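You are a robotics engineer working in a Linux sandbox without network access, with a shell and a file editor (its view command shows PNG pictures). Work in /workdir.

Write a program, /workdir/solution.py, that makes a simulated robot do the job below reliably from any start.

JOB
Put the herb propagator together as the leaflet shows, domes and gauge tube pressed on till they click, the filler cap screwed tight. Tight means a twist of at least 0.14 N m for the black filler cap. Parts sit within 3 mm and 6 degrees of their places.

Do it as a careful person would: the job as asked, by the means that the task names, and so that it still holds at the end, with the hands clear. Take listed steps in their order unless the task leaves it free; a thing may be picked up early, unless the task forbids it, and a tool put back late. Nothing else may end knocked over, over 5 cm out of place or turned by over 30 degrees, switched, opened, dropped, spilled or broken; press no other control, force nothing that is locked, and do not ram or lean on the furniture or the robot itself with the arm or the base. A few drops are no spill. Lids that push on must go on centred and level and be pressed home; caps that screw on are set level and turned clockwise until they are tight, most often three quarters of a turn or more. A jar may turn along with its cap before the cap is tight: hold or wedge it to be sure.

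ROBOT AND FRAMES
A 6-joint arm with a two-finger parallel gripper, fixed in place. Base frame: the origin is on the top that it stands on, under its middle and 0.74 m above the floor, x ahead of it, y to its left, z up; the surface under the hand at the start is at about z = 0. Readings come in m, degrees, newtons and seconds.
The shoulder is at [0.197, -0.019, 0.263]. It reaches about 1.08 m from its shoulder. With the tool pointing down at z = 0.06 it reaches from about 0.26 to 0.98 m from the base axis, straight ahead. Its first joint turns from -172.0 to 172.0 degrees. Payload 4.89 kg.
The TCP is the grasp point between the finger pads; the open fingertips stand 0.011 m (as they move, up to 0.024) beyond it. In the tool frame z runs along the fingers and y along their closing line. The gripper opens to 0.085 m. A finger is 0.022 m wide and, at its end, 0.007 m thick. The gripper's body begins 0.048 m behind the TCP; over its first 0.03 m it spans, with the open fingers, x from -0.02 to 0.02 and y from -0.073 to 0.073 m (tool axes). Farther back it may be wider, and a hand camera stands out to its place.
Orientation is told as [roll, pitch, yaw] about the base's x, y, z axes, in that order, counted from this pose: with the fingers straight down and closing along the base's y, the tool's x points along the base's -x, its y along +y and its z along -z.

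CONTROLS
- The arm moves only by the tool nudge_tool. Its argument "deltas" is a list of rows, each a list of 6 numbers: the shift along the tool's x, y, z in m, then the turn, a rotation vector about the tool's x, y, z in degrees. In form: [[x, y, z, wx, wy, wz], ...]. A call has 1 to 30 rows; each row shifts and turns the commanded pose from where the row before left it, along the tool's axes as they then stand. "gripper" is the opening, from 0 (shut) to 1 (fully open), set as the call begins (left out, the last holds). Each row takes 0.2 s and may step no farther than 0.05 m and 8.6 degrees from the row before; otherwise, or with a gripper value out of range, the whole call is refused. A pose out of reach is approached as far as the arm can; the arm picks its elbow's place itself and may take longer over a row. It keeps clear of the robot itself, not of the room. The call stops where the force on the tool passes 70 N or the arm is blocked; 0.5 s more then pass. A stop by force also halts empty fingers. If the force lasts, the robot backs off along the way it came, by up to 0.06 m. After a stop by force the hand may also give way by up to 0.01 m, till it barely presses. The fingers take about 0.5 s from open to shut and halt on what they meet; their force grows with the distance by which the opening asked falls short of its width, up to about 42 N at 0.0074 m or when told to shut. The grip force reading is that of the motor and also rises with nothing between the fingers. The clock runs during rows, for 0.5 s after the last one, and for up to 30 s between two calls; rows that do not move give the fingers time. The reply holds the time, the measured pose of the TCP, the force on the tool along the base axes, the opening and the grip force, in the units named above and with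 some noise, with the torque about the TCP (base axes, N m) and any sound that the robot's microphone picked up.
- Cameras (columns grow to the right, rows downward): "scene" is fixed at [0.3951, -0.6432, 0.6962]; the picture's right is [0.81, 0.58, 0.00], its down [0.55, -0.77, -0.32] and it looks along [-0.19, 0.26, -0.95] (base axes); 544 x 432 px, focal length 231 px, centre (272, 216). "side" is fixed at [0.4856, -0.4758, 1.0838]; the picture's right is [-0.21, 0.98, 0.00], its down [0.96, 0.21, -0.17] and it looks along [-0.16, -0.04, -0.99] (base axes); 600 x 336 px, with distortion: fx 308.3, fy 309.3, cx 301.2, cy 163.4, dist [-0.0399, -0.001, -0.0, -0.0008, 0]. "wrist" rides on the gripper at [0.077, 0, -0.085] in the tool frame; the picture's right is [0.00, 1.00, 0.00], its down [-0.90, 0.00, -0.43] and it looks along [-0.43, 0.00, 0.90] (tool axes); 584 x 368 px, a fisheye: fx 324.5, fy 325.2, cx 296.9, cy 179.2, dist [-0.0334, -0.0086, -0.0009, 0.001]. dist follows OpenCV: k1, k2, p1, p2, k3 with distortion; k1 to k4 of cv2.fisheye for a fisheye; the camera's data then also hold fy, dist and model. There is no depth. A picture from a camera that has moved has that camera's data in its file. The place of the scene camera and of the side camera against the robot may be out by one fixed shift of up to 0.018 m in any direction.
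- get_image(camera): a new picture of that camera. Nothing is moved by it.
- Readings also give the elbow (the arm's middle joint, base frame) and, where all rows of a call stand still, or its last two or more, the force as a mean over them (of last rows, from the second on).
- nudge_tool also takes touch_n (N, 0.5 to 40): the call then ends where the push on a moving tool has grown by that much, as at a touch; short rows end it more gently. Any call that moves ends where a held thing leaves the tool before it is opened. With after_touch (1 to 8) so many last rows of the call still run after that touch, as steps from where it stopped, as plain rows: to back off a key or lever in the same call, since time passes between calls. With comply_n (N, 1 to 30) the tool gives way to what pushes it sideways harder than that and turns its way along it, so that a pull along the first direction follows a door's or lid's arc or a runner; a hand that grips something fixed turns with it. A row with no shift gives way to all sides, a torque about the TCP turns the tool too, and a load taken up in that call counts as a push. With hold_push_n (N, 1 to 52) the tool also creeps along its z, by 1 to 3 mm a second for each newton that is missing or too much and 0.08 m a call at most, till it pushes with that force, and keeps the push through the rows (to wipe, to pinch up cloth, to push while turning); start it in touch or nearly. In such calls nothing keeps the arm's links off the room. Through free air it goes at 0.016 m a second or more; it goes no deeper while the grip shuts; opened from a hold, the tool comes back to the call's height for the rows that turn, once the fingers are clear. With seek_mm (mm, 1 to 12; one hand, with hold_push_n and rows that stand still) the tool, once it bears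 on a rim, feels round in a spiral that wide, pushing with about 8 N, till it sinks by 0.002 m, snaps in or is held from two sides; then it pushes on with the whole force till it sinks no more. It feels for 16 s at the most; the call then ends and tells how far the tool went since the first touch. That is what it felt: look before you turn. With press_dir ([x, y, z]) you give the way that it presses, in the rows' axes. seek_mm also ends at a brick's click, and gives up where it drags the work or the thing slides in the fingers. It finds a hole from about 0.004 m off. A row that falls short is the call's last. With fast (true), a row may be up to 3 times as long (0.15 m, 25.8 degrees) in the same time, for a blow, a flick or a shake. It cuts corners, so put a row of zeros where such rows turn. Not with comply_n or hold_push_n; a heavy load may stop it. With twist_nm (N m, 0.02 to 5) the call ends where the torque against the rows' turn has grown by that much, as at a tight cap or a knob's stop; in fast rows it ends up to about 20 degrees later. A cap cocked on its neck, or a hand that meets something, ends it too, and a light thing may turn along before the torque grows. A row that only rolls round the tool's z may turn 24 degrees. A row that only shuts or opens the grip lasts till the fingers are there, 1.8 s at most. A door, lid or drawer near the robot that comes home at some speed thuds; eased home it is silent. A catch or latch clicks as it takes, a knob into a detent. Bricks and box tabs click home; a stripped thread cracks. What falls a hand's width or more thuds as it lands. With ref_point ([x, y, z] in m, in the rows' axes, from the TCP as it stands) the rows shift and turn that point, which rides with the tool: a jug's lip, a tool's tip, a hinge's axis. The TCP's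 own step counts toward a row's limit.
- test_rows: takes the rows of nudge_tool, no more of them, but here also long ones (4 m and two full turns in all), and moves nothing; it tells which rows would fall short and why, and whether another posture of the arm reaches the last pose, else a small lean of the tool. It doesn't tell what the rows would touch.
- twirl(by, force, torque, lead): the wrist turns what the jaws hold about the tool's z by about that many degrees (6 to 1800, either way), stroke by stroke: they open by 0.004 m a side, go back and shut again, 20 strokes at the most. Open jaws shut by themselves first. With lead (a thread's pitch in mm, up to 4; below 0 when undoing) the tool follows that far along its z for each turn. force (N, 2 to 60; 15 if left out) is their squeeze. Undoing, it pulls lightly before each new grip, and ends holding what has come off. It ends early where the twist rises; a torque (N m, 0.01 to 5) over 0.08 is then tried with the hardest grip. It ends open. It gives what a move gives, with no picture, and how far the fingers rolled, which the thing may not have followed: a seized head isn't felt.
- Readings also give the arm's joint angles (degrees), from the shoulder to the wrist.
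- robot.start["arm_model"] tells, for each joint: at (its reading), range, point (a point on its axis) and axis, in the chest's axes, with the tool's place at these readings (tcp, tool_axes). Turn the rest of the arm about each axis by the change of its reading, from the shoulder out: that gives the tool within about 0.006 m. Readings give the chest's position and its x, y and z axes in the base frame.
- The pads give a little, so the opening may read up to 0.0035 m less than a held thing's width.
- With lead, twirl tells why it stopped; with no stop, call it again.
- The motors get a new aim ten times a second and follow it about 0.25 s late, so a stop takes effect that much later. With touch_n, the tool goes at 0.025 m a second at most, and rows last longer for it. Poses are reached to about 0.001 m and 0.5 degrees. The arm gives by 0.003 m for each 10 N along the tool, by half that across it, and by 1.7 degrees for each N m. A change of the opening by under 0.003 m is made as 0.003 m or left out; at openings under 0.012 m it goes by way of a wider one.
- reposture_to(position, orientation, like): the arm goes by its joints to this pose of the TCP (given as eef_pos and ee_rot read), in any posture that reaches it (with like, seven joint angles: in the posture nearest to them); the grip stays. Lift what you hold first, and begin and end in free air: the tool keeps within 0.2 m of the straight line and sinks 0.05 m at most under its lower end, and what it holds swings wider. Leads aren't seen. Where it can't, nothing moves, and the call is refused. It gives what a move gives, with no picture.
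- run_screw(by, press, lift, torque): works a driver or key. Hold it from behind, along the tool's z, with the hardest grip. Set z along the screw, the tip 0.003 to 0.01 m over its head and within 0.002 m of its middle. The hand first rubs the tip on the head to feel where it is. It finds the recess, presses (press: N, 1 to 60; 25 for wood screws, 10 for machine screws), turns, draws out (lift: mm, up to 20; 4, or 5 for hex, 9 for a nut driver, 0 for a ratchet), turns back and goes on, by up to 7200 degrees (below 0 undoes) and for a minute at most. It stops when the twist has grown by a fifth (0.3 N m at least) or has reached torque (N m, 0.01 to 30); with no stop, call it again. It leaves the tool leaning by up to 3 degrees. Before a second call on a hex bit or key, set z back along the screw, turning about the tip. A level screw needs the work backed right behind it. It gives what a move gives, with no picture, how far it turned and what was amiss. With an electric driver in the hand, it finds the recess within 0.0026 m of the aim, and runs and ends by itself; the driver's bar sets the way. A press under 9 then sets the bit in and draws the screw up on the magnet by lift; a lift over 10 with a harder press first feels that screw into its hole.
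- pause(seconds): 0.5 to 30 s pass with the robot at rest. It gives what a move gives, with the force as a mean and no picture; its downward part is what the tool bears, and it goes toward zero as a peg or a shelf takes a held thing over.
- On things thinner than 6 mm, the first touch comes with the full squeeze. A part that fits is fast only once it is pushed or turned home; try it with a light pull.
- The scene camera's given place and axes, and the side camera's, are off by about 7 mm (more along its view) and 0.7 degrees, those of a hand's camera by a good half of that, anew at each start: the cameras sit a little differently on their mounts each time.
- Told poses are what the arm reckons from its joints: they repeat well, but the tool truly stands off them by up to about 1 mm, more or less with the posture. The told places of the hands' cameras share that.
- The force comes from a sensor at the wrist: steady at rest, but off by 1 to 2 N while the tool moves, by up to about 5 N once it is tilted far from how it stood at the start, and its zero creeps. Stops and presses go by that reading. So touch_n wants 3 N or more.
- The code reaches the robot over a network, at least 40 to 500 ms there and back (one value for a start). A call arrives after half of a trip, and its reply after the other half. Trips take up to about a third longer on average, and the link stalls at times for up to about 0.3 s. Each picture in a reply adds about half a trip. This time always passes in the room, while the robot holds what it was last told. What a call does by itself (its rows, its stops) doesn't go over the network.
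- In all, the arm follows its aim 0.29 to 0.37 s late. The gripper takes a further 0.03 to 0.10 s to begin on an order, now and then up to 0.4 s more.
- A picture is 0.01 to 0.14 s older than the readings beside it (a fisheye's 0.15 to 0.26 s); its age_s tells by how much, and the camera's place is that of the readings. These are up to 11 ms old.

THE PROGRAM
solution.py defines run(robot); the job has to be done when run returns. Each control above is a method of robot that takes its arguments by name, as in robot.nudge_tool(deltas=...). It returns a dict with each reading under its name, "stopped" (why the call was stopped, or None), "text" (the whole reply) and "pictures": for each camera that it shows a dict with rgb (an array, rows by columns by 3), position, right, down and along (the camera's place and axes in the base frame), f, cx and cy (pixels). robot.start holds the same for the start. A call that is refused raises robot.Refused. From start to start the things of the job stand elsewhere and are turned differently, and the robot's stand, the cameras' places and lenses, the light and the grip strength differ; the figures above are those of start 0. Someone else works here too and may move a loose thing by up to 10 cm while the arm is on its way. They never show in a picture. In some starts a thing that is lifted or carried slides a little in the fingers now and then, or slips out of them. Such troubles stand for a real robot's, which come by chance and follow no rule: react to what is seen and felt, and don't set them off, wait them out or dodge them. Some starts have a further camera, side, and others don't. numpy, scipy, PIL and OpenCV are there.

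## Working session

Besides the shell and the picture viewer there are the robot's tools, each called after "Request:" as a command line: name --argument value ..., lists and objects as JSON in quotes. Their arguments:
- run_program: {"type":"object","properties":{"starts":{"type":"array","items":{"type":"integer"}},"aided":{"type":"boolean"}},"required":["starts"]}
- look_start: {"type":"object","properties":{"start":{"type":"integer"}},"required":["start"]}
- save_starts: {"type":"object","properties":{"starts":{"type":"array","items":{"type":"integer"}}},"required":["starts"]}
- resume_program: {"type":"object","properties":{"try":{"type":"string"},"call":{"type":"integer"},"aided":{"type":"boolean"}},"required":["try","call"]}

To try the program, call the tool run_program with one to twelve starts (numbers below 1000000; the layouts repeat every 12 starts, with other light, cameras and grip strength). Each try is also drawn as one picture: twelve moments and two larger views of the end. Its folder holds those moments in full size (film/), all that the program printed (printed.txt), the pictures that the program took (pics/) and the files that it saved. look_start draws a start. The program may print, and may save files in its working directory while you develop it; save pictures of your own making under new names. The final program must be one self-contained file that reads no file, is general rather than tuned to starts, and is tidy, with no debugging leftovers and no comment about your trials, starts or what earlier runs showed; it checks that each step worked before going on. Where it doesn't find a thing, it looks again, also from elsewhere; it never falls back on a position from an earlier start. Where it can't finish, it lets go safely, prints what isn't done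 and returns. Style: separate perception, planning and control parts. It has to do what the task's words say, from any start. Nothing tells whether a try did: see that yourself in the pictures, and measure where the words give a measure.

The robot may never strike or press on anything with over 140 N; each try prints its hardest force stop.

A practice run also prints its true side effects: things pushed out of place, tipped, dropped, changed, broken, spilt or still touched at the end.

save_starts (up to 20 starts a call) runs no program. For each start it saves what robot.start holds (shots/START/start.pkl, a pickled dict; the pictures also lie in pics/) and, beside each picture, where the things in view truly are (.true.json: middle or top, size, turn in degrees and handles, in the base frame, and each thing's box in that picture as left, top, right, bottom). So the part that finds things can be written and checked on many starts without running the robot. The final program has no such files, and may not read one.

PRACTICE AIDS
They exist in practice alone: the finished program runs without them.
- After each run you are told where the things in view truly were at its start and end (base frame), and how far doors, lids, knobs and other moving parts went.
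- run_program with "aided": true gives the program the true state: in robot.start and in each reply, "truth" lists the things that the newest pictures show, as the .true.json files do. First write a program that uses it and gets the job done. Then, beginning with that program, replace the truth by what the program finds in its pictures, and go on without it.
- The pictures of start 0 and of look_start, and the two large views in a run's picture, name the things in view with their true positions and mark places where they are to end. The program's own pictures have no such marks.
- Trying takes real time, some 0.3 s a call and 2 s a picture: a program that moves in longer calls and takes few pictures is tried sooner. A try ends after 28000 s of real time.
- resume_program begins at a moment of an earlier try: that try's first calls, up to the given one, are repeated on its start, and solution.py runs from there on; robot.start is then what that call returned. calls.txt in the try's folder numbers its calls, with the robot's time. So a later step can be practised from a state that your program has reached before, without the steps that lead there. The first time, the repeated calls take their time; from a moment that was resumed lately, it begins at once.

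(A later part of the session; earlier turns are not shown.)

```bash
cd /workdir && cat src/4_*.py
```

```text
# ======================================================================================================
# Planning
# ======================================================================================================

FIRST_JOINT = np.array([0.06, 0, 0.263])
UPPER_ARM, FOREARM, SIDE_STEP, WRIST_LINK, HAND_LENGTH = 0.425, 0.392, 0.134, 0.1, 0.242
JOINT_RANGE = np.array([(-122, -90, 16, -60, 15, -171), (116, 105, 159, 265, 165, 171)])
FOREARM_RADII = (0.062, 0.064, 0.064, 0.058, 0.05, 0.046, 0.05, 0.06, 0.069, 0.071, 0.064)
LINK_BALLS = [np.array([(0, 0.145, z, 0.078) for z in np.linspace(0, UPPER_ARM, 9)]),
              np.array([(0, 0.007, z, radius) for z, radius in zip(np.linspace(0, FOREARM, 11), FOREARM_RADII)]
                       + [(0, 0.05, 0, 0.062), (0, -0.02, FOREARM, 0.046)]),
              np.array([(0, -0.06, 0, 0.052)] + [(0, 0, z, 0.052) for z in (-0.02, 0.02, 0.06, 0.105)])]
ROW_LENGTH, ROW_ANGLE = 0.045, 8.0
APPROACH = 0.08                     # how far the hand stands back from a part to look at it
ROOM = 0.012                        # what is kept free round the robot on its way
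TRAVEL_HEIGHT = 0.085               # hand and load pass over anything that stands loose on the top


def link_frames(joints):
    """The poses of the upper arm, the forearm, the wrist and the tool."""
    base, shoulder, elbow, pitch, sway, roll = joints
    upper = shift(*FIRST_JOINT) @ turn(z=base) @ turn(y=shoulder)
    fore = upper @ shift(z=UPPER_ARM) @ turn(y=elbow)
    wrist = fore @ shift(y=SIDE_STEP, z=FOREARM) @ turn(y=90 - pitch)
    tool = wrist @ shift(z=WRIST_LINK) @ turn(y=90) @ turn(x=sway - 90) @ turn(z=roll) @ shift(z=HAND_LENGTH)
    return upper, fore, wrist, tool


def solve_joints(tool):
    """The joint angles, with the elbow up, that bring the tool to a pose; None if there are none."""
    wrist = carry(tool, (0, 0, -HAND_LENGTH)) - FIRST_JOINT
    if np.hypot(*wrist[:2]) < SIDE_STEP + 0.02:
        return None
    base = heading(wrist) - np.degrees(np.arcsin(SIDE_STEP / np.hypot(*wrist[:2])))
    across, _, fingers = (turn(z=-base) @ tool)[:3, :3].T
    link = unit(np.array([-fingers[2], 0, fingers[0]]))
    out, _, up = carry(turn(z=-base), wrist) - WRIST_LINK * link
    cosine = (out ** 2 + up ** 2 - UPPER_ARM ** 2 - FOREARM ** 2) / (2 * UPPER_ARM * FOREARM)
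    if abs(cosine) > 1:
        return None
    elbow = np.degrees(np.arccos(cosine))
    shoulder = heading((up, out)) - heading((UPPER_ARM + FOREARM * cosine, FOREARM * np.sqrt(1 - cosine ** 2)))
    pitch = shoulder + elbow + heading(link[::2])
    roll = heading((-across @ link, across @ np.cross(link, fingers)))
    joints = np.array([(base + 180) % 360 - 180, shoulder, elbow, pitch, np.degrees(np.arccos(fingers[1])), roll])
    return joints if (joints >= JOINT_RANGE[0]).all() and (joints <= JOINT_RANGE[1]).all() else None


def placed(pose, balls):
    return np.column_stack([carry(pose, balls[:, :3]), balls[:, 3]])


def least_gap(balls, obstacles):
    return min((thing.distance(balls[:, :3], 0.09) - balls[:, 3]).min() for thing in obstacles)


def gap_between(balls, others):
    return (np.linalg.norm(balls[:, None, :3] - others[:, :3], axis=2) - balls[:, 3:] - others[:, 3]).min()


def robot_gap(tools, opening, obstacles):
    """The least room round the hand and the arm over these poses of the tool; below 0 if one is out of reach."""
    hand, arm, own = [], [], 1.0
    for tool in tools:
        joints = solve_joints(tool)
        if joints is None:
            return -1.0
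        upper, fore, wrist = (placed(frame, balls) for frame, balls in zip(link_frames(joints), LINK_BALLS))
        body = placed(tool, WRIST_BALLS)
        own = min(own, gap_between(body, upper), gap_between(body[3:], fore) - 0.002)
        hand += [placed(tool, hand_balls(round(opening, 3))), body]
        arm += [upper[3:], fore, wrist]
    balls = np.concatenate(hand + arm)
    return min(own, least_gap(balls, obstacles), (balls[:, 2] - balls[:, 3]).min())


@dataclass
class Load:
    """A thing in the fingers."""
    thing: Thing
    in_tool: np.ndarray
    width: float
    as_taken: np.ndarray = None     # its pose in the tool before it was lifted

    @property
    def grip(self):
        return Grip(inverse(self.in_tool), self.width, 0.0)

    def gap(self, tools, obstacles):
        points = np.concatenate([carry(tool @ self.in_tool, self.thing.shape.surface) for tool in tools])
        return least_gap(np.column_stack([points, np.zeros(len(points))]), obstacles)


def straight_line(start, end, length=ROW_LENGTH, angle=ROW_ANGLE):
    """Poses, a row apart, from one pose (left out) to another."""
    step, (distance, swing) = difference(start, end), separation(start, end)
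    count = 1 + int(max(distance / length, swing / angle))
    return [start @ displacement(step * index / count) for index in range(1, count + 1)]


def joint_line(start, end):
    """Poses, a row apart, along which all joints turn evenly; None if an end is out of reach."""
    first, last = solve_joints(start), solve_joints(end)
    if first is None or last is None:
        return None
    poses, share = [start], 0.0
    while share < 1:
        step = 1 - share
        while True:
            pose = link_frames(first + (share + step) * (last - first))[-1]
            excess = max(np.divide(separation(poses[-1], pose), (ROW_LENGTH, ROW_ANGLE)))
            if excess <= 1 and step * abs(last - first).max() < 12:
                break
            step /= max(1.03 * excess, 1.1)
        poses.append(pose)
        share += step + 1e-9
    return poses[1:]


def routes(start, end, opening, obstacles, load=None):
    """Ways between two poses that keep well clear of everything, the lowest first; each is legs of poses."""
    def gap(poses):
        return min(robot_gap(poses, opening, obstacles), load.gap(poses, obstacles) if load else 1.0)

    def raised(pose, height, pull):
        lowest = carry(pose, hand_balls(round(opening, 3))[:, :3])[:, 2].min()
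        if load:
            lowest = min(lowest, carry(pose @ load.in_tool, load.thing.shape.corners)[:, 2].min())
        outward = pose[:2, 3] - FIRST_JOINT[:2]
        return shift(*pull * (0.55 * unit(outward) - outward), max(0.0, height - lowest)) @ pose

    def room_at(pose):
        """The room to keep on the way from a pose that may itself have little."""
        room = gap([pose])
        return min(ROOM, room - 0.3 * abs(room) - 0.0003)

    def climb(pose):
        """Short steps that lead from a tight place up and into the open."""
        steps = [shift(*0.012 * unit(np.array(way))) for way in product((-1, 0, 1), (-1, 0, 1), (0, 1)) if any(way)]
        steps += [shift(*FIRST_JOINT) @ turn(z=angle) @ shift(*-FIRST_JOINT) for angle in (1.5, -1.5)]
        poses, room = [pose], room_at(pose)
        while len(poses) < 25 and gap(straight_line(poses[-1], raised(poses[-1], TRAVEL_HEIGHT, 0), 0.02)) < ROOM:
            rated = [(gap([step @ poses[-1]]), step @ poses[-1]) for step in steps]
            least, best = max(rated, key=lambda option: min(option[0], 2 * ROOM) + 0.3 * option[1][2, 3])
            if least < room:
                break
            poses.append(best)
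        return poses

    def way_up(poses, height, pull):
        top = raised(poses[-1], height, pull)
        return gap([top]) >= ROOM and gap(straight_line(poses[-1], top, 0.02)) >= room_at(poses[-1]) and [top]

    heights = TRAVEL_HEIGHT + np.array([0, 0.025, 0.05, 0.08, 0.12, 0.17, 0.25, 0.33])
    for cramped in (False, True):
        leaving, coming = (climb(pose) if cramped else [pose] for pose in (start, end))
        for height, pull in product(heights, (0, 0.25, 0.6)):
            first = way_up(leaving, height, pull)
            last = first and way_up(coming, height, pull)
            middle = last and joint_line(*first, *last)
            if middle and gap(middle) >= ROOM:
                legs = [leaving[1:], *straight_legs(leaving[-1], *first), middle, *straight_legs(*last, coming[-1]),
                        coming[-2::-1]]
                yield [leg for leg in legs if leg]


def ways(start, end, *conditions):
    """A few routes between two poses, and then detours by a place in the open."""
    yield from islice(routes(start, end, *conditions), 5)
    ends = solve_joints(start), solve_joints(end)
    for share in (1.0, 0.75, 0.5) if all(joints is not None for joints in ends) else ():
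        base, *_, roll = np.mean(ends, 0)
        halt = link_frames((share * base, 15, 100, 115, 90, roll))[-1]
        for there, onward in zip(routes(start, halt, *conditions), islice(routes(halt, end, *conditions), 1)):
            yield there + onward


def straight_legs(*corners):
    return [straight_line(start, end, 0.03) for start, end in zip(corners, corners[1:]) if not np.allclose(start, end)]


def standing_back(tool):
    return tool @ shift(z=-APPROACH)


@dataclass(eq=False)
class Grip:
    pose: np.ndarray                # of the tool, in the part's frame
    width: float
    cost: float                     # how much less sure it is than the best one
    rough: bool = False             # then the part shifts as the fingers shut, and is only taken elsewhere


def both_ways(*tilts):
    return sorted({sign * tilt for tilt in tilts for sign in (1, -1)}, key=abs)


def grips(frame, width, depth, tilts, cost=0.0):
    """Grips that close along a frame's y, lean about it and reach a depth past its origin (millimetres)."""
    reach = shift(z=depth * MM - fingertip(width * MM))
    return [Grip(frame @ TOOL_DOWN @ turn(y=tilt) @ reach, width * MM, cost) for tilt in tilts]


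def grips_down_to(floor, width, tilts, cost=0.0):
    """Grips on an upright round part that keep the pads' lowest corner at a height and near its axis."""
    def corner(tilt):
        side = 1 if tilt >= 0 else -1
        return shift(side * (PAD - 19 * abs(tilt) / 90) * MM, 0, floor * MM), shift(side * PAD * MM)

    return [Grip(low @ TOOL_DOWN @ turn(y=tilt) @ middle @ shift(z=-fingertip(width * MM)), width * MM, cost)
            for tilt in tilts for low, middle in [corner(tilt)]]


def grips_across(height, width, past, tilts, cost=0.0):
    """Grips on a round part that may be lying: the pads' leading corner goes only so far past its axis."""
    return [grip for tilt, angle in zip(tilts, np.radians(np.abs(tilts)))
            for grip in grips(shift(z=height * MM), width, (past - PAD * abs(np.cos(angle))) / np.sin(angle), [tilt], cost)]


PAD = 11                            # half a finger's breadth, in millimetres
LEANS, ACROSS = both_ways(0, 10, 20, 30, 45, 60), both_ways(45, 60, 75, 90, 105, 120, 135)
GRIPS = {
    WICK: [grip for x, depth in product((0, 30, -30, 60, -60), (9.5, 5.5))
           for grip in grips(shift(x * MM, 0, 18.5 * MM), 34, depth, LEANS[:9], abs(x) / 60 + (9.5 - depth) / 2)]
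    + [replace(grip, rough=True) for x, roll in product((0, 40, -40), (12, -12))
       for grip in grips(shift(x * MM, 0, 18.5 * MM) @ turn(x=roll), 35, 9, LEANS[:3], 2 + abs(x) / 60)],
    FLOAT: grips_down_to(47, 6, LEANS + both_ways(75)) + grips_across(24, 6, 6, ACROSS[:8], 3),
    DECK: [grip for side in (90, -90) for grip in grips(shift(7.5 * MM, 0, 19 * MM) @ turn(z=side), 29, 12, [0])]
    + [replace(grip, pose=shift(RING_PLACES[YELLOW] * MM) @ turn(z=side) @ grip.pose)
       for side in (0, 180, 30, 210, -30, 150) for grip in grips_down_to(8, 55.2, LEANS[:9], 2)],
    TUBE: grips_down_to(34, 24.6, LEANS[:5]) + grips_across(29, 24.6, 8, both_ways(30) + ACROSS)
    + grips_across(27, 24.6, 5, ACROSS, 3) + grips(shift(z=24 * MM) @ turn(x=90), 50, 3, [0], 2),
    CAP: grips_down_to(5, 35.6, LEANS) + grips(shift(z=8 * MM) @ turn(x=90), 16, 6, [0], 3),
    DOME: grips_down_to(52.5, 14, LEANS + both_ways(75)) + grips_down_to(14, 53, both_ways(45, 60, 70, 78), 4)
    + grips_across(20, 53, 10, ACROSS[:8], 4),
    **{shape: grips_down_to(42.5, 56, LEANS + both_ways(75)) + grips_across(44, 56, 10, ACROSS[2:], 3)
       for shape in POTS.values()},
}
REACHING_ROOM, RELEASE_ROOM = 0.018, 0.006          # how much wider than the part the fingers open


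@dataclass
class Site:
    """A pose at which a part is to be taken or left, and what limits the hand there."""
    part: Thing
    pose: np.ndarray
    obstacles: list
    leaving: bool = False           # then the part comes down from above, and the fingers open only a little
    is_seat: bool = False           # then the grip has to be sure, and upright enough to press
    shunned: list = ()              # poses of the tool that have gone wrong
    margin: float = 0.001           # the least room round the robot

    def opening(self, width):
        return min(width + (RELEASE_ROOM if self.leaving else REACHING_ROOM), FULL_OPENING)

    def gap(self, tool, width):
        """The least room round the robot as it comes and goes."""
        opening = self.opening(width)
        above = [shift(z=height) @ tool for height in (0, 0.03, 0.07)]
        least = 1.0
        for tools, breadth in (([tool], opening), ([tool @ shift(z=-0.025), standing_back(tool)], opening),
                               (above if self.leaving else [tool], width)):
            least = least if least < 0 else min(least, robot_gap(tools, breadth, self.obstacles))
        return least

    def candidates(self, grip):
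        """The poses (cost, tool) in reach that hold the part in a grip, the cheapest first."""
        rated = []
        for likeness in () if grip.rough and self.is_seat else self.part.shape.likenesses:
            tool = self.pose @ likeness @ grip.pose
            slant = lean(tool @ TOOL_DOWN)
            joints = solve_joints(tool) if slant <= (47 if self.is_seat else 80) else None
            if joints is not None:
                failures = sum((np.array(separation(tool, other)) < (0.015, 25)).all() for other in self.shunned)
                rated.append((grip.cost + (slant / 25) ** 2 + slant / 50 + (joints[5] / 200) ** 2 + 10 * failures, tool))
        return sorted(rated, key=lambda hold: hold[0])

    def hold(self, grip, budget=np.inf):
        """The cheapest (cost, tool) that holds the part in a grip and touches nothing; or None."""
        best = None
        for cost, tool in self.candidates(grip):
            if cost >= budget:
                break
            gap = self.gap(tool, grip.width)
            cost += 0.006 / np.clip(gap, 1e-6, 0.02) - 0.3
            if gap > self.margin and cost < budget:
                best, budget = (cost, tool), cost
        return best


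def plan_transfer(start, goal):
    """The grip, and the tool's pose at the start, that best take a part from one site to another; or None."""
    def least_cost(site, grip):
        return min((cost for cost, _ in site.candidates(grip)), default=np.inf)

    bounds = [(least_cost(start, grip), least_cost(goal, grip), grip) for grip in GRIPS[start.part.shape]]
    best, budget = None, np.inf
    for first, last, grip in sorted(bounds, key=lambda bound: bound[0] + bound[1]):
        pick = first + last < budget and start.hold(grip, budget - last)
        place = pick and goal.hold(grip, budget - pick[0])
        if place:
            best, budget = (grip, pick[1]), pick[0] + place[0]
    return best


def resting_places(shape, spots):
    """Poses in which a shape can be put down on some free spots of the top."""
    attitudes = [np.eye(4)] + shape.rests
    for attitude, spot in product(attitudes, spots):
        is_round = shape.spin == 0 and lean(attitude) < 1
        for angle in (0,) if is_round else range(0, 360, 45):
            yield shape.resting(turn(z=angle) @ attitude, *spot)


def plan_stopover(start, goal, spots):
    """A site on the top where a part can be left, and taken again in a grip that suits its goal; or None."""
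    firsts, lasts = ([grip for grip in GRIPS[start.part.shape] if site.hold(grip)] for site in (start, goal))
    for budget, pose in product((6, 12), resting_places(start.part.shape, spots) if firsts and lasts else ()):
        stopover = replace(start, pose=pose, leaving=True)
        if any(replace(start, pose=pose).hold(grip, budget) for grip in lasts) and any(map(stopover.hold, firsts)):
            return stopover
    return None


def free_spots(plans, near, radius, obstacles):
    """Places on the bare top, clear of everything by a radius and with room for the arm, the nearest first."""
    grid = np.array(list(product(np.arange(-0.8, 0.8, 0.04), repeat=2)))
    grid = grid[abs(np.linalg.norm(grid, axis=1) - 0.58) < 0.2] + FIRST_JOINT[:2]
    points = np.column_stack([grid, np.full(len(grid), 0.01)])
    points = points[np.min([thing.distance(points, radius) for thing in obstacles], 0) > radius]
    for x, y, _ in sorted(points, key=lambda point: np.linalg.norm(point - near)):
        hand = shift(x, y, 0.05) @ turn(z=heading((x, y))) @ TOOL_DOWN
        if bareness(plans, (x, y), radius) > 0.95 and robot_gap([hand], 0.05, obstacles) > 2 * ROOM:
            yield x, y


def viewpoints(target, height, start, obstacles):
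    """Poses of the tool from which the hand camera looks down on a point from a height, the handiest first."""
    rated, now = [], solve_joints(start)
    for side, slope, roll in product(range(0, 360, 30), (25.5, 5, 40, 55), (0, 45, -45, 90, -90)):
        camera = (shift(*target) @ turn(z=side) @ TOOL_DOWN @ turn(y=-slope) @ turn(z=90 + roll)
                  @ shift(z=-height / np.cos(np.radians(slope))))
        tool = camera @ inverse(CAMERA_IN_TOOL)
        joints = solve_joints(tool)
        if joints is not None:
            way = 0 if now is None else abs(joints - now).max()
            rated.append((lean(tool @ TOOL_DOWN) / 12 + (slope / 35) ** 2 + way / 120 + (joints[5] / 170) ** 2, tool))
    for _, tool in sorted(rated, key=lambda option: option[0]):
        if robot_gap([tool], FULL_OPENING, obstacles) > 0.015:
            if in_sight(np.array([target]), carry(tool, CAMERA_IN_TOOL[:3, 3]), obstacles)[0]:
                yield tool


def handy(place):
    """The point on the top nearest to a place over which the arm is neither folded nor stretched."""
    outward = place[:2] - FIRST_JOINT[:2]
    return np.r_[FIRST_JOINT[:2] + unit(outward) * np.clip(np.linalg.norm(outward), 0.42, 0.7), 0]


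def lookouts(place, height, start):
    """Four poses over a place, or as near it as is handy, that look to all sides."""
    over = shift(*handy(place)) @ shift(z=height)
    ahead = solve_joints(over @ turn(z=heading(place)) @ TOOL_DOWN)
    if ahead is None:
        return []
    poses = [over @ turn(z=ahead[0] - roll) @ TOOL_DOWN for roll in (-135, -45, 45, 135)]
    return sorted([poses, poses[::-1]], key=lambda order: abs(solve_joints(order[0]) - solve_joints(start))[5])[0]


def offsets_round(tool, radius=0.0016):
    """Level shifts that search round the tool's place, first where its camera judges worst, and lead back."""
    ahead = heading(tool[:3, 1]) + 90
    return [carry(turn(z=ahead + angle), (radius, 0, 0))[:2] for angle in (0, 180, 60, 240, 120, 300)] + [(0, 0)]


def nearest_likeness(shape, goal, pose):
    """Of all poses in which the shape looks as it does at the goal, the one nearest to a pose."""
    relative = inverse(goal) @ pose
    angle = heading((relative[0, 0] + relative[1, 1], relative[1, 0] - relative[0, 1]))
    if shape.spin:
        angle = round(angle * shape.spin / 360) * 360 / shape.spin
    return goal @ turn(z=angle)


@dataclass
class Step:
    """One step of the leaflet. Heights count from the seat."""
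    part: Thing
    base: Thing                     # what the part goes onto
    seat: tuple                     # its place there, in millimetres
    clear: float                    # at this height it is above all that it might meet
    near: float                     # and at this one just above what guides it
    fastening: str = None
    slack: float = 0.002            # if it bears higher than this, it has missed its seat

    @property
    def goal(self):
        return self.base.pose @ shift(*np.array(self.seat) * MM)


def leaflet_steps(trough):
    deck = Thing("pot deck", DECK)
    names = {ORANGE: "orange", YELLOW: "yellow", BLUE: "blue"}
    pots = {colour: Thing(f"{name} pot", POTS[colour]) for colour, name in names.items()}
    return [Step(Thing("wick bar", WICK), trough, (0, 0, 5.8), 0.07, 0.01),
            Step(Thing("float", FLOAT), trough, (135, 0, 6), 0.07, 0.01),
            Step(deck, trough, (28.5, 0, 46.3), 0.06, 0.033, slack=0.003),
            Step(Thing("gauge tube", TUBE), deck, (COLLAR_PLACE, 0, 5.2), 0.045, 0.017, "click", 0.006),
            Step(Thing("filler cap", CAP), trough, (NECK_PLACE, 0, 61.3), 0.045, 0.016, "screw", 0.0035),
            *(Step(pot, deck, (RING_PLACES[colour], 0, -21.4), 0.065, 0.025, slack=0.003)
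              for colour, pot in pots.items()),
            *(Step(Thing(f"dome of the {pot.name}", DOME), pot, (0, 0, 47), 0.045, 0.013, "click", 0.003)
              for pot in pots.values())]
```

```bash
cd /workdir && cat src/5_*.py
```

```text
# ======================================================================================================
# Control
# ======================================================================================================

TOUCH, LIGHT_TOUCH = 5, 3           # newtons


class Arm:
    """Moves the hand and keeps the latest readings. The aim is the pose that the arm was last told."""

    def __init__(self, robot):
        self.robot, self.clicks = robot, 0
        self.note(robot.start)
        self.aim = self.pose

    def note(self, reply):
        roll, pitch, yaw = reply["ee_rot"]
        self.pose = shift(*reply["eef_pos"]) @ turn(z=yaw) @ turn(y=pitch) @ turn(x=roll) @ TOOL_DOWN
        self.width, self.squeeze, self.reply = reply["width"], reply["finger_force"], reply
        self.clicks += any(sound in str(reply.get("heard")) for sound in ("snap", "click"))

    def picture(self):
        return self.robot.get_image(camera="wrist")["pictures"]["wrist"]

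    def rows_through(self, poses):
        return [difference(start, end).tolist() for start, end in zip([self.aim] + poses, poses)]

    def allows(self, poses):
        """Whether the arm's own check finds a way through these poses in reach and clear of the robot."""
        rows = self.rows_through(poses[::-1 - len(poses) // 30][::-1])
        return "fall short" not in self.robot.test_rows(deltas=rows)["text"]

    def send(self, poses, **options):
        """Runs through poses that lie a row apart. Returns why it ended early, or None."""
        for first in range(0, len(poses), 30):
            batch = poses[first:first + 30]
            self.note(self.robot.nudge_tool(deltas=self.rows_through(batch), **options))
            distance, angle = separation(self.pose, batch[-1])
            self.aim = (batch[-1] if angle < 1 else self.pose).copy()
            if self.reply["stopped"] or distance > 0.0025:
                self.aim[:3, 3] = self.pose[:3, 3]
            if self.reply["stopped"] or distance > 0.015 or angle > 4:
                return self.reply["stopped"] or "it fell short"
        return None

    def follow(self, legs, **options):
        """Goes through free air, with a short rest at the end of each leg."""
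        end = legs[-1][-1]
        failure = self.send([pose for leg in legs for pose in leg + leg[-1:]] + [end], **options)
        if not failure and not np.allclose(self.aim, end):
            failure = self.send(straight_line(self.aim, end) + [end] * 2)
        if failure:
            raise Trouble(f"the arm stopped on its way ({failure})")

    def move(self, pose, **options):
        self.follow([straight_line(self.aim, pose)], **options)

    def withdraw(self, pose):
        """Goes toward a pose as far as the arm can."""
        self.send(straight_line(self.aim, pose, 0.02) + [pose] * 2, touch_n=3 * TOUCH)

    def adjust(self, pose):
        """Brings the measured pose to a nearby one, in spite of the friction in the joints."""
        for _ in range(4):
            distance, angle = separation(self.pose, pose)
            if distance > 0.0003 or angle > 0.3:
                self.move(pose @ inverse(self.pose) @ self.aim)

    def feel(self, pose, stride=0.01, force=TOUCH):
        """Goes slowly toward a pose, a stride in each row; returns whether something was in the way."""
        return bool(self.send(straight_line(self.aim, pose, stride) + [pose] * 2, touch_n=force))

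    def set_fingers(self, opening):
        """Opens or shuts the fingers; a stop by force halts them, so they are then told again."""
        for _ in range(3):
            if not self.send([self.aim] * 3, gripper=min(opening / FULL_OPENING, 1.0)):
                break

    def shut(self, width):
        """Shuts the fingers on something of this width, gently, by way of a halt just short of it."""
        self.set_fingers(width + 0.004)
        self.set_fingers(0.0)

    def holds(self, width):
        return self.squeeze > 5 and abs(self.width - width) < min(0.0045, width / 2)

    def press(self, force, **options):
        """Pushes straight down with a force, whichever way the hand leans."""
        self.send([self.aim] * 12, hold_push_n=force, press_dir=(-self.aim[2, :3]).tolist(), **options)
        self.aim = self.pose

    def twirl(self, angle, torque):
        """Turns what lies between the fingers; returns how far they rolled, and whether the torque was met."""
        self.note(self.robot.twirl(by=angle, force=30, torque=torque, lead=np.copysign(3, angle)))
        self.aim = self.pose
        return self.reply.get("fingers rolled", 0.0), "twist" in (self.reply["stopped"] or "")
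```

```bash
cd /workdir && cat src/6_*.py
```

```text
# ======================================================================================================
# The job
# ======================================================================================================

SURVEY_HEIGHT, CLOSE = 0.37, 0.2    # of the hand as it surveys the top, and of the camera as it inspects a part
ATTEMPTS = 10
FOUND = 0.55                        # the least score of a search
CAP_TORQUE = 0.3                    # newton metres


class Job:
    def __init__(self, robot):
        self.arm, self.scene = Arm(robot), Scene()
        self.trough = Thing("trough", TROUGH)
        self.steps = leaflet_steps(self.trough)
        self.scene.things += [self.trough] + [step.part for step in self.steps]
        self.load, self.troubles = None, (Trouble, robot.Refused)
        self.shunned = []                           # holds that went wrong
        self.fallen = set()                         # parts that may lie any way up
        self.lodged = set()                         # parts that were left on the assembly
        self.fastened = set()                       # parts that have clicked or been screwed tight

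    # ---- moving and looking

    def look(self):
        if self.load:
            self.load.thing.pose = self.arm.pose @ self.load.in_tool
        return View(self.arm.picture(), self.scene.mount, self.arm.width)

    def obstacles(self):
        return self.scene.others(self.load and self.load.thing)

    def site(self, part, pose=None, **limits):
        return Site(part, part.pose if pose is None else pose, self.scene.others(part), shunned=self.shunned, **limits)

    def seat(self, step):
        return self.site(step.part, step.goal, leaving=True, is_seat=True)

    def travel(self, pose, opening=FULL_OPENING, onward=()):
        """Takes the hand to a pose, if there is a clear way there and onward. Empty fingers open as asked."""
        breadth = self.load.width if self.load else max(opening, self.arm.width)
        for legs in ways(self.arm.aim, pose, breadth, self.obstacles(), self.load):
            if self.arm.allows([*chain(*legs), *onward]):
                self.arm.follow(legs, **{} if self.load else {"gripper": min(opening / FULL_OPENING, 1.0)})
                return True
        return False

    def look_round(self, place, height=SURVEY_HEIGHT):
        return [self.look() for pose in lookouts(place, height, self.arm.aim) if self.travel(pose)]

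    def look_at(self, point, height, avoid=(), hidden=None):
        """A view down onto a point, from another side than the views to avoid."""
        poses = (pose for pose in viewpoints(point, height, self.arm.aim, self.scene.others(hidden))
                 if all(np.linalg.norm(carry(pose, CAMERA_IN_TOOL[:3, 3]) - view.eye) > 0.1 for view in avoid))
        if not any(map(self.travel, islice(poses, 12))):
            raise Trouble("there is no place to look from")
        return self.look()

    def stations(self):
        """Places over the top from which to search it."""
        centre = self.trough.middle
        places = [carry(shift(*centre) @ turn(z=angle), (0.33, 0, 0)) for angle in (0, 180, 60, 240, 120, 300)]
        return [centre] + [place for place in map(handy, places) if bareness(self.scene.plans, place, 0.15) > 0.6]

    # ---- finding things

    def find_trough(self):
        """Goes over the top till the hand camera shows the trough; returns views all round it."""
        views = [View(picture, opening=self.arm.width if name == "wrist" else None)
                 for name, picture in self.arm.robot.start["pictures"].items()]
        glimpses = [pose[:3, 3] for _, pose in detect(sights_of(views, STAND), TROUGH, np.eye(4))[:2]]
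        self.arm.withdraw(shift(z=max(0.0, SURVEY_HEIGHT - self.arm.aim[2, 3])) @ self.arm.aim)
        sweep = [carry(turn(z=angle), self.arm.aim[:3, 3]) for angle in (0, 40, -40, 80, -80, 120, -120)]
        plans = [view.plan for view in views]
        for place in map(handy, glimpses + sweep):
            if bareness(plans, place, 0.15) < 0.3 and np.linalg.norm((place - self.arm.aim[:3, 3])[:2]) > 0.1:
                continue
            views = self.look_round(place)
            plans += [view.plan for view in views]
            matches = detect(sights_of(views, STAND), TROUGH, np.eye(4))
            if matches and matches[0][0] > FOUND:
                self.trough.pose = matches[0][1]
                near = np.linalg.norm((handy(self.trough.middle) - place)[:2]) < 0.1
                return views if near else self.look_round(self.trough.middle)
        raise Trouble("the trough is not to be seen")

    def survey(self):
        """Finds the trough and the leaflet, calibrates the hand camera, and then finds every part."""
        views = self.find_trough()
        self.scene.assembly[self.trough] = None
        agreement, pose = detect_leaflet(sights_of(views, self.scene.others()))
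        if agreement > 0.35:
            self.scene.things += [Thing("leaflet", LEAFLET, pose), Thing("wall", WALL, pose)]
        if self.scene.calibrate(views, self.look_round(self.trough.middle, 0.17), self.trough) < 0.8:
            raise Trouble("the pictures of the trough do not agree")
        missing = sorted((step.part for step in self.steps), key=lambda part: -part.shape.radius)
        missing = [part for part in missing if not self.spot(views, part)]
        for station in self.stations()[1:]:
            if missing:
                views = self.look_round(station)
                missing = [part for part in missing if not self.spot(views, part)]

    def spot(self, views, part, reach=np.inf):
        """Looks for a loose part in views; returns whether it is there."""
        attitudes = [np.eye(4)] + (part.shape.rests if part in self.fallen or part.shape is TUBE else [])
        score, pose = self.scene.search(views, part, attitudes, reach)
        if score > FOUND:
            part.pose = pose
        return score > FOUND

    def inspect(self, part, reach):
        """Looks for a part round where it was last seen, till a close view shows it; returns whether one did."""
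        views = []
        for height in (CLOSE, 0.28, 0.34, CLOSE):
            expected = part.middle
            views.append(self.look_at(expected, height, views, part))
            if self.spot(views[-1:], part, reach):
                if height > CLOSE or np.linalg.norm(part.middle - expected) > 0.05:
                    views = [self.look_at(part.middle, CLOSE, (), part)]
                    if not self.spot(views, part, 0.13):
                        continue
                self.check_neighbours(views[-1], part)
                return True
        return False

    def examine(self, part):
        """Looks down on a part that was left on the assembly; returns whether it is still about there."""
        view = self.look_at(part.middle, CLOSE, (), part)
        self.scene.follow_assembly([view], self.trough)
        return self.scene.settle([view], [part], ASKEW) > LEAST_SUPPORT

    def find(self, part):
        """Makes sure where a loose part is: close by, and if need be all over the top."""
        if part in self.lodged and self.examine(part):
            return
        self.lodged.discard(part)
        if part.pose is not None and self.inspect(part, 0.3 if part in self.fallen else 0.13):
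            return
        self.fallen.add(part)
        for station in self.stations():
            part.pose = None
            if self.spot(self.look_round(station), part) and self.inspect(part, 0.13):
                return
        part.pose = None
        raise Trouble("it is not to be seen")

    def find_assembly(self):
        """Finds the trough anew, with all that is in it."""
        things = list(self.scene.assembly)
        key = next((thing for thing in things if thing.shape is DECK), self.trough)
        score, pose = self.scene.search(self.look_round(self.trough.middle), key, [np.eye(4)], 0.15)
        if score > FOUND:
            set_poses(things, [pose @ inverse(key.pose) @ thing.pose for thing in things])

    def check_neighbours(self, view, part):
        """Notes whether a loose thing near a part has been moved."""
        for other in self.scene.others(part, *self.scene.assembly):
            if other.shape in GRIPS and np.linalg.norm(other.middle - part.middle) < 0.25:
                points = carry(other.pose, other.shape.surface)
                if (view.shows(points) & in_sight(points, view.eye, self.scene.others(other))).mean() > 0.7:
                    if self.scene.settle([view], [other], STANDING) < 0.55:
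                        self.spot([view], other, 0.13)

    # ---- taking and leaving

    def reach_round(self, part, tool, opening):
        """Brings the open fingers round a part, and watches that it stays where it is meanwhile."""
        if not self.travel(standing_back(tool), opening, [tool]):
            self.shunned.append(tool)
            raise Trouble("there is no clear way to it")
        for back in (0.035, 0.0):
            if self.arm.feel(tool @ shift(z=-back)):
                self.shunned.append(tool)
                self.fallen.add(part)
                raise Trouble("the hand met something")
            before = part.pose
            support = self.scene.settle([self.look()], [part], STANDING)
            if support < LEAST_SUPPORT / 2 or separation(before, part.pose)[0] > 0.006:
                part.pose = before
                self.shunned.append(tool)
                raise Trouble("it is no longer where it was")
            tool = part.pose @ inverse(before) @ tool
        if separation(self.arm.pose, tool)[0] > 0.0015:
            self.arm.feel(tool @ inverse(self.arm.pose) @ self.arm.aim)
        return tool

    def grasp(self, site, grip, tool):
        """Shuts the fingers on a part, and looks how it sits in them while its height is still sure."""
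        part = site.part
        tool = self.reach_round(part, tool, site.opening(grip.width))
        self.arm.shut(grip.width)
        if not self.arm.holds(grip.width):
            self.arm.set_fingers(site.opening(grip.width))
            self.fallen.add(part)
            raise Trouble("the fingers did not close on it")
        along, _, deep = difference(self.arm.pose, tool)[:3]
        self.load = Load(part, shift(along, 0, deep) @ inverse(tool) @ part.pose, self.arm.width)
        self.lodged.discard(part)
        self.scene.settle([self.look()], [part], STANDING)
        self.load.in_tool = self.load.as_taken = inverse(self.arm.pose) @ part.pose

    def fetch(self, step):
        """Takes the part in a grip that suits its seat, if need be by way of a better place on the top."""
        part = step.part
        for _ in range(3):
            self.find(part)
            start = self.site(part, leaving=part in self.lodged)
            transfer = plan_transfer(start, self.seat(step))
            if transfer:
                return self.grasp(start, *transfer)
            stopover = plan_stopover(start, self.seat(step), self.free_spots(part))
            if stopover is None:
                break
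            self.grasp(start, *plan_transfer(start, stopover))
            self.put_down([stopover.pose])
        raise Trouble("it cannot be gripped where it lies")

    def holds_load(self):
        return self.arm.holds(self.load.width)

    def tool_for(self, goal):
        """The tool's pose that puts the load at a goal, turned no further than need be."""
        shape, in_tool = self.load.thing.shape, self.load.in_tool
        return nearest_likeness(shape, goal, self.arm.pose @ in_tool) @ inverse(in_tool)

    def carry_to(self, site, height):
        """Carries the load to a height over a site; returns whether there was a way."""
        for _ in range(3):
            hold = replace(site, margin=0.0).hold(self.load.grip)
            if hold is None:
                break
            if self.travel(shift(z=height) @ hold[1], onward=[hold[1]]):
                return True
            self.shunned.append(hold[1])
        return False

    def measure_load(self, view):
        """Finds how the load sits in the fingers now, unless they hide it."""
        if not self.holds_load():
            raise Trouble("it slipped out of the fingers")
        between_fingers = shift(*self.arm.pose[:3, 3]) @ turn(z=heading(self.arm.pose[:3, 1]) - 90)
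        self.scene.settle([view], [self.load.thing], HELD, between_fingers)
        self.load.in_tool = inverse(self.arm.pose) @ self.load.thing.pose
        view.cover(self.load.thing)

    def height_over(self, goal):
        return (self.arm.pose @ self.load.in_tool)[2, 3] - goal[2, 3]

    def lower(self, goal):
        """Sinks gently till the load bears on something."""
        height = self.height_over(goal)
        touched = self.arm.feel(shift(z=-height - 0.008) @ self.arm.aim, max(height / 30, 0.0004), LIGHT_TOUCH)
        if not self.holds_load():
            raise Trouble("it slipped out of the fingers")
        if not touched:
            raise Trouble("it met nothing to bear on")

    def let_go(self):
        load, self.load = self.load, None
        load.thing.pose = self.arm.pose @ load.in_tool
        self.arm.set_fingers(load.width + RELEASE_ROOM + 0.001)
        self.arm.move(standing_back(self.arm.aim))

    def free_spots(self, part):
        spots = free_spots(self.scene.plans, part.middle, part.shape.radius + 0.04, self.scene.others(part))
        return list(islice(spots, 0, 36, 4))

    def put_down(self, poses):
        """Sets the load on the top, in the first of these poses that can be reached."""
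        for pose in poses:
            if self.carry_to(self.site(self.load.thing, pose, leaving=True), 0.03):
                self.lower(pose)
                self.fallen.add(self.load.thing)
                return self.let_go()
        raise Trouble("there is no place to put it down")

    # ---- putting together

    def aim_at_seat(self, step, views):
        """Adds a view of the load and its seat, and sets the one over the other; returns whether that took little."""
        views.append(self.look())
        self.measure_load(views[-1])
        before, rating = step.goal, self.scene.follow_assembly(views[:1] + views[1:][-1:], step.base)
        if rating < LEAST_SUPPORT or separation(before, step.goal)[0] > 0.008:
            self.find_assembly()
            raise Trouble("the trough is no longer where it was")
        tool = self.tool_for(shift(z=self.height_over(step.goal)) @ step.goal)
        if robot_gap([tool, self.tool_for(step.goal)], self.load.width, self.obstacles()) < -0.001:
            raise Trouble("it has slid too far in the fingers")
        distance, angle = separation(self.arm.pose, tool)
        self.arm.adjust(tool)
        return distance < 0.002 and angle < 1.5

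    def line_up(self, step):
        """Brings the load to just above its seat."""
        if not self.carry_to(self.seat(step), step.clear):
            raise Trouble("it cannot be brought to its seat in this grip")
        views = []
        self.aim_at_seat(step, views)
        if self.arm.feel(shift(z=step.near - self.height_over(step.goal)) @ self.arm.aim):
            raise Trouble("it met something above its seat")
        if not any(self.aim_at_seat(step, views) for _ in range(3)):
            raise Trouble("it does not hold still over its seat")

    def set_in(self, step):
        """Lowers the load onto its seat, feeling for it if it bears on a rim, and presses what has to click."""
        def is_aloft():
            heights.append(self.height_over(step.goal))
            has_sunk = heights[-1] < min(step.slack + 0.002, max(heights) - 0.0022)
            return self.arm.clicks == clicks and heights[-1] > step.slack and not has_sunk

        clicks, centred, heights = self.arm.clicks, self.arm.pose, []
        self.lower(step.goal)
        for offset in offsets_round(centred):
            if is_aloft():
                self.arm.move(shift(z=0.003) @ self.arm.aim)
                self.arm.adjust(shift(*offset, self.arm.pose[2, 3] - centred[2, 3]) @ centred)
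                self.lower(step.goal)
        if is_aloft():
            self.arm.press(10, seek_mm=4)
        if is_aloft():
            raise Trouble("it does not go into its seat")
        if step.fastening == "click":
            for force in (20, 26, 32):
                if self.arm.clicks == clicks:
                    self.arm.press(force)
            if self.arm.clicks == clicks:
                raise Trouble("it does not click")
            self.fastened.add(step.part)

    def is_seated(self, step, view):
        self.scene.follow_assembly([view], step.base)
        seat = step.part.pose = nearest_likeness(step.part.shape, step.goal, step.part.pose)
        if step.fastening == "click":
            return True
        support = self.scene.settle([view], [step.part], STANDING)
        return support > LEAST_SUPPORT and separation(seat, step.part.pose)[0] < 0.0025

    def check_seated(self, step):
        """Looks whether the part that was just let go sits in its place, if in doubt also from elsewhere."""
        view = self.look()
        if not self.is_seated(step, view):
            if not self.is_seated(step, self.look_at(step.part.middle, CLOSE, [view], step.part)):
                raise Trouble("it does not sit in its place")

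    def screw_tight(self, cap):
        """Turns the cap clockwise till it holds the torque twice. One that jams early is undone again."""
        grip = GRIPS[CAP][0]
        hold = self.site(cap).hold(grip)
        if hold is None:
            raise Trouble("it cannot be reached from straight above")
        self.reach_round(cap, hold[1], grip.width + REACHING_ROOM)
        total, stops = 0.0, 0
        for _ in range(6):
            rolled, met = self.arm.twirl(720, CAP_TORQUE)
            total, stops = total + rolled, met * (stops + 1)
            if stops >= 2 and rolled < 30:
                break
        is_tight = stops >= 2 and total > 200
        if is_tight:
            self.fastened.add(cap)
            cap.pose = shift(z=-0.0043) @ cap.pose
        else:
            self.arm.twirl(-min(total + 180, 900), 3 * CAP_TORQUE)
            self.arm.set_fingers(grip.width + REACHING_ROOM)
        self.arm.move(standing_back(self.arm.aim))
        if not is_tight:
            raise Trouble("it does not screw tight")

    def fit(self, step):
        if self.load is None:
            self.fetch(step)
        self.line_up(step)
        self.set_in(step)
        self.lodged.add(step.part)
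        self.let_go()
        self.check_seated(step)
        if step.fastening == "screw":
            self.screw_tight(step.part)

    def recover(self, step, keep):
        """Gets the hand clear after a trouble; a load is put down unless it is to be kept."""
        part = step.part
        if self.load and not self.holds_load():
            last, self.load = carry(self.arm.pose @ self.load.in_tool, part.shape.middle), None
            part.pose = part.shape.resting(np.eye(4), *last[:2])
            self.fallen.add(part)
            if np.linalg.norm(last[:2] - step.goal[:2, 3]) < 0.02:
                part.pose = step.goal
                self.lodged.add(part)
        if self.load is None:
            if self.arm.aim[2, 3] < 0.17:
                self.arm.withdraw(standing_back(self.arm.aim))
            return
        self.arm.withdraw(shift(z=max(0.0, step.clear - self.height_over(step.goal))) @ self.arm.aim)
        self.load.in_tool = self.load.as_taken
        part.pose = self.arm.pose @ self.load.in_tool
        if not keep:
            self.put_down(resting_places(part.shape, self.free_spots(part)))

    def install(self, step):
        """Carries out one step, and tries it again after a trouble."""
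        for attempt in range(ATTEMPTS):
            try:
                if attempt:
                    self.recover(step, keep=attempt % 2)
                if step.part not in self.fastened:
                    self.fit(step)
                self.scene.assembly[step.part] = step.base
                return
            except self.troubles as trouble:
                print(f"{step.part.name}: {trouble}")
        raise Trouble(f"the {step.part.name} could not be fitted")

    def give_up(self, step):
        """Leaves the load on the top, or else on whatever is under it."""
        with suppress(*self.troubles):
            self.recover(step, keep=False)
        with suppress(*self.troubles):
            if self.load:
                self.arm.feel(shift(z=-self.height_over(np.eye(4)) - 0.02) @ self.arm.aim)
                self.let_go()

    def run(self):
        left = list(self.steps)
        try:
            self.survey()
            while left:
                self.install(left[0])
                left.pop(0)
            print("The propagator is put together.")
        except self.troubles as trouble:
            self.give_up(left[0])
            print(f"Stopped: {trouble}. Not done: {', '.join(step.part.name for step in left)}.")


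def run(robot):
    Job(robot).run()
```

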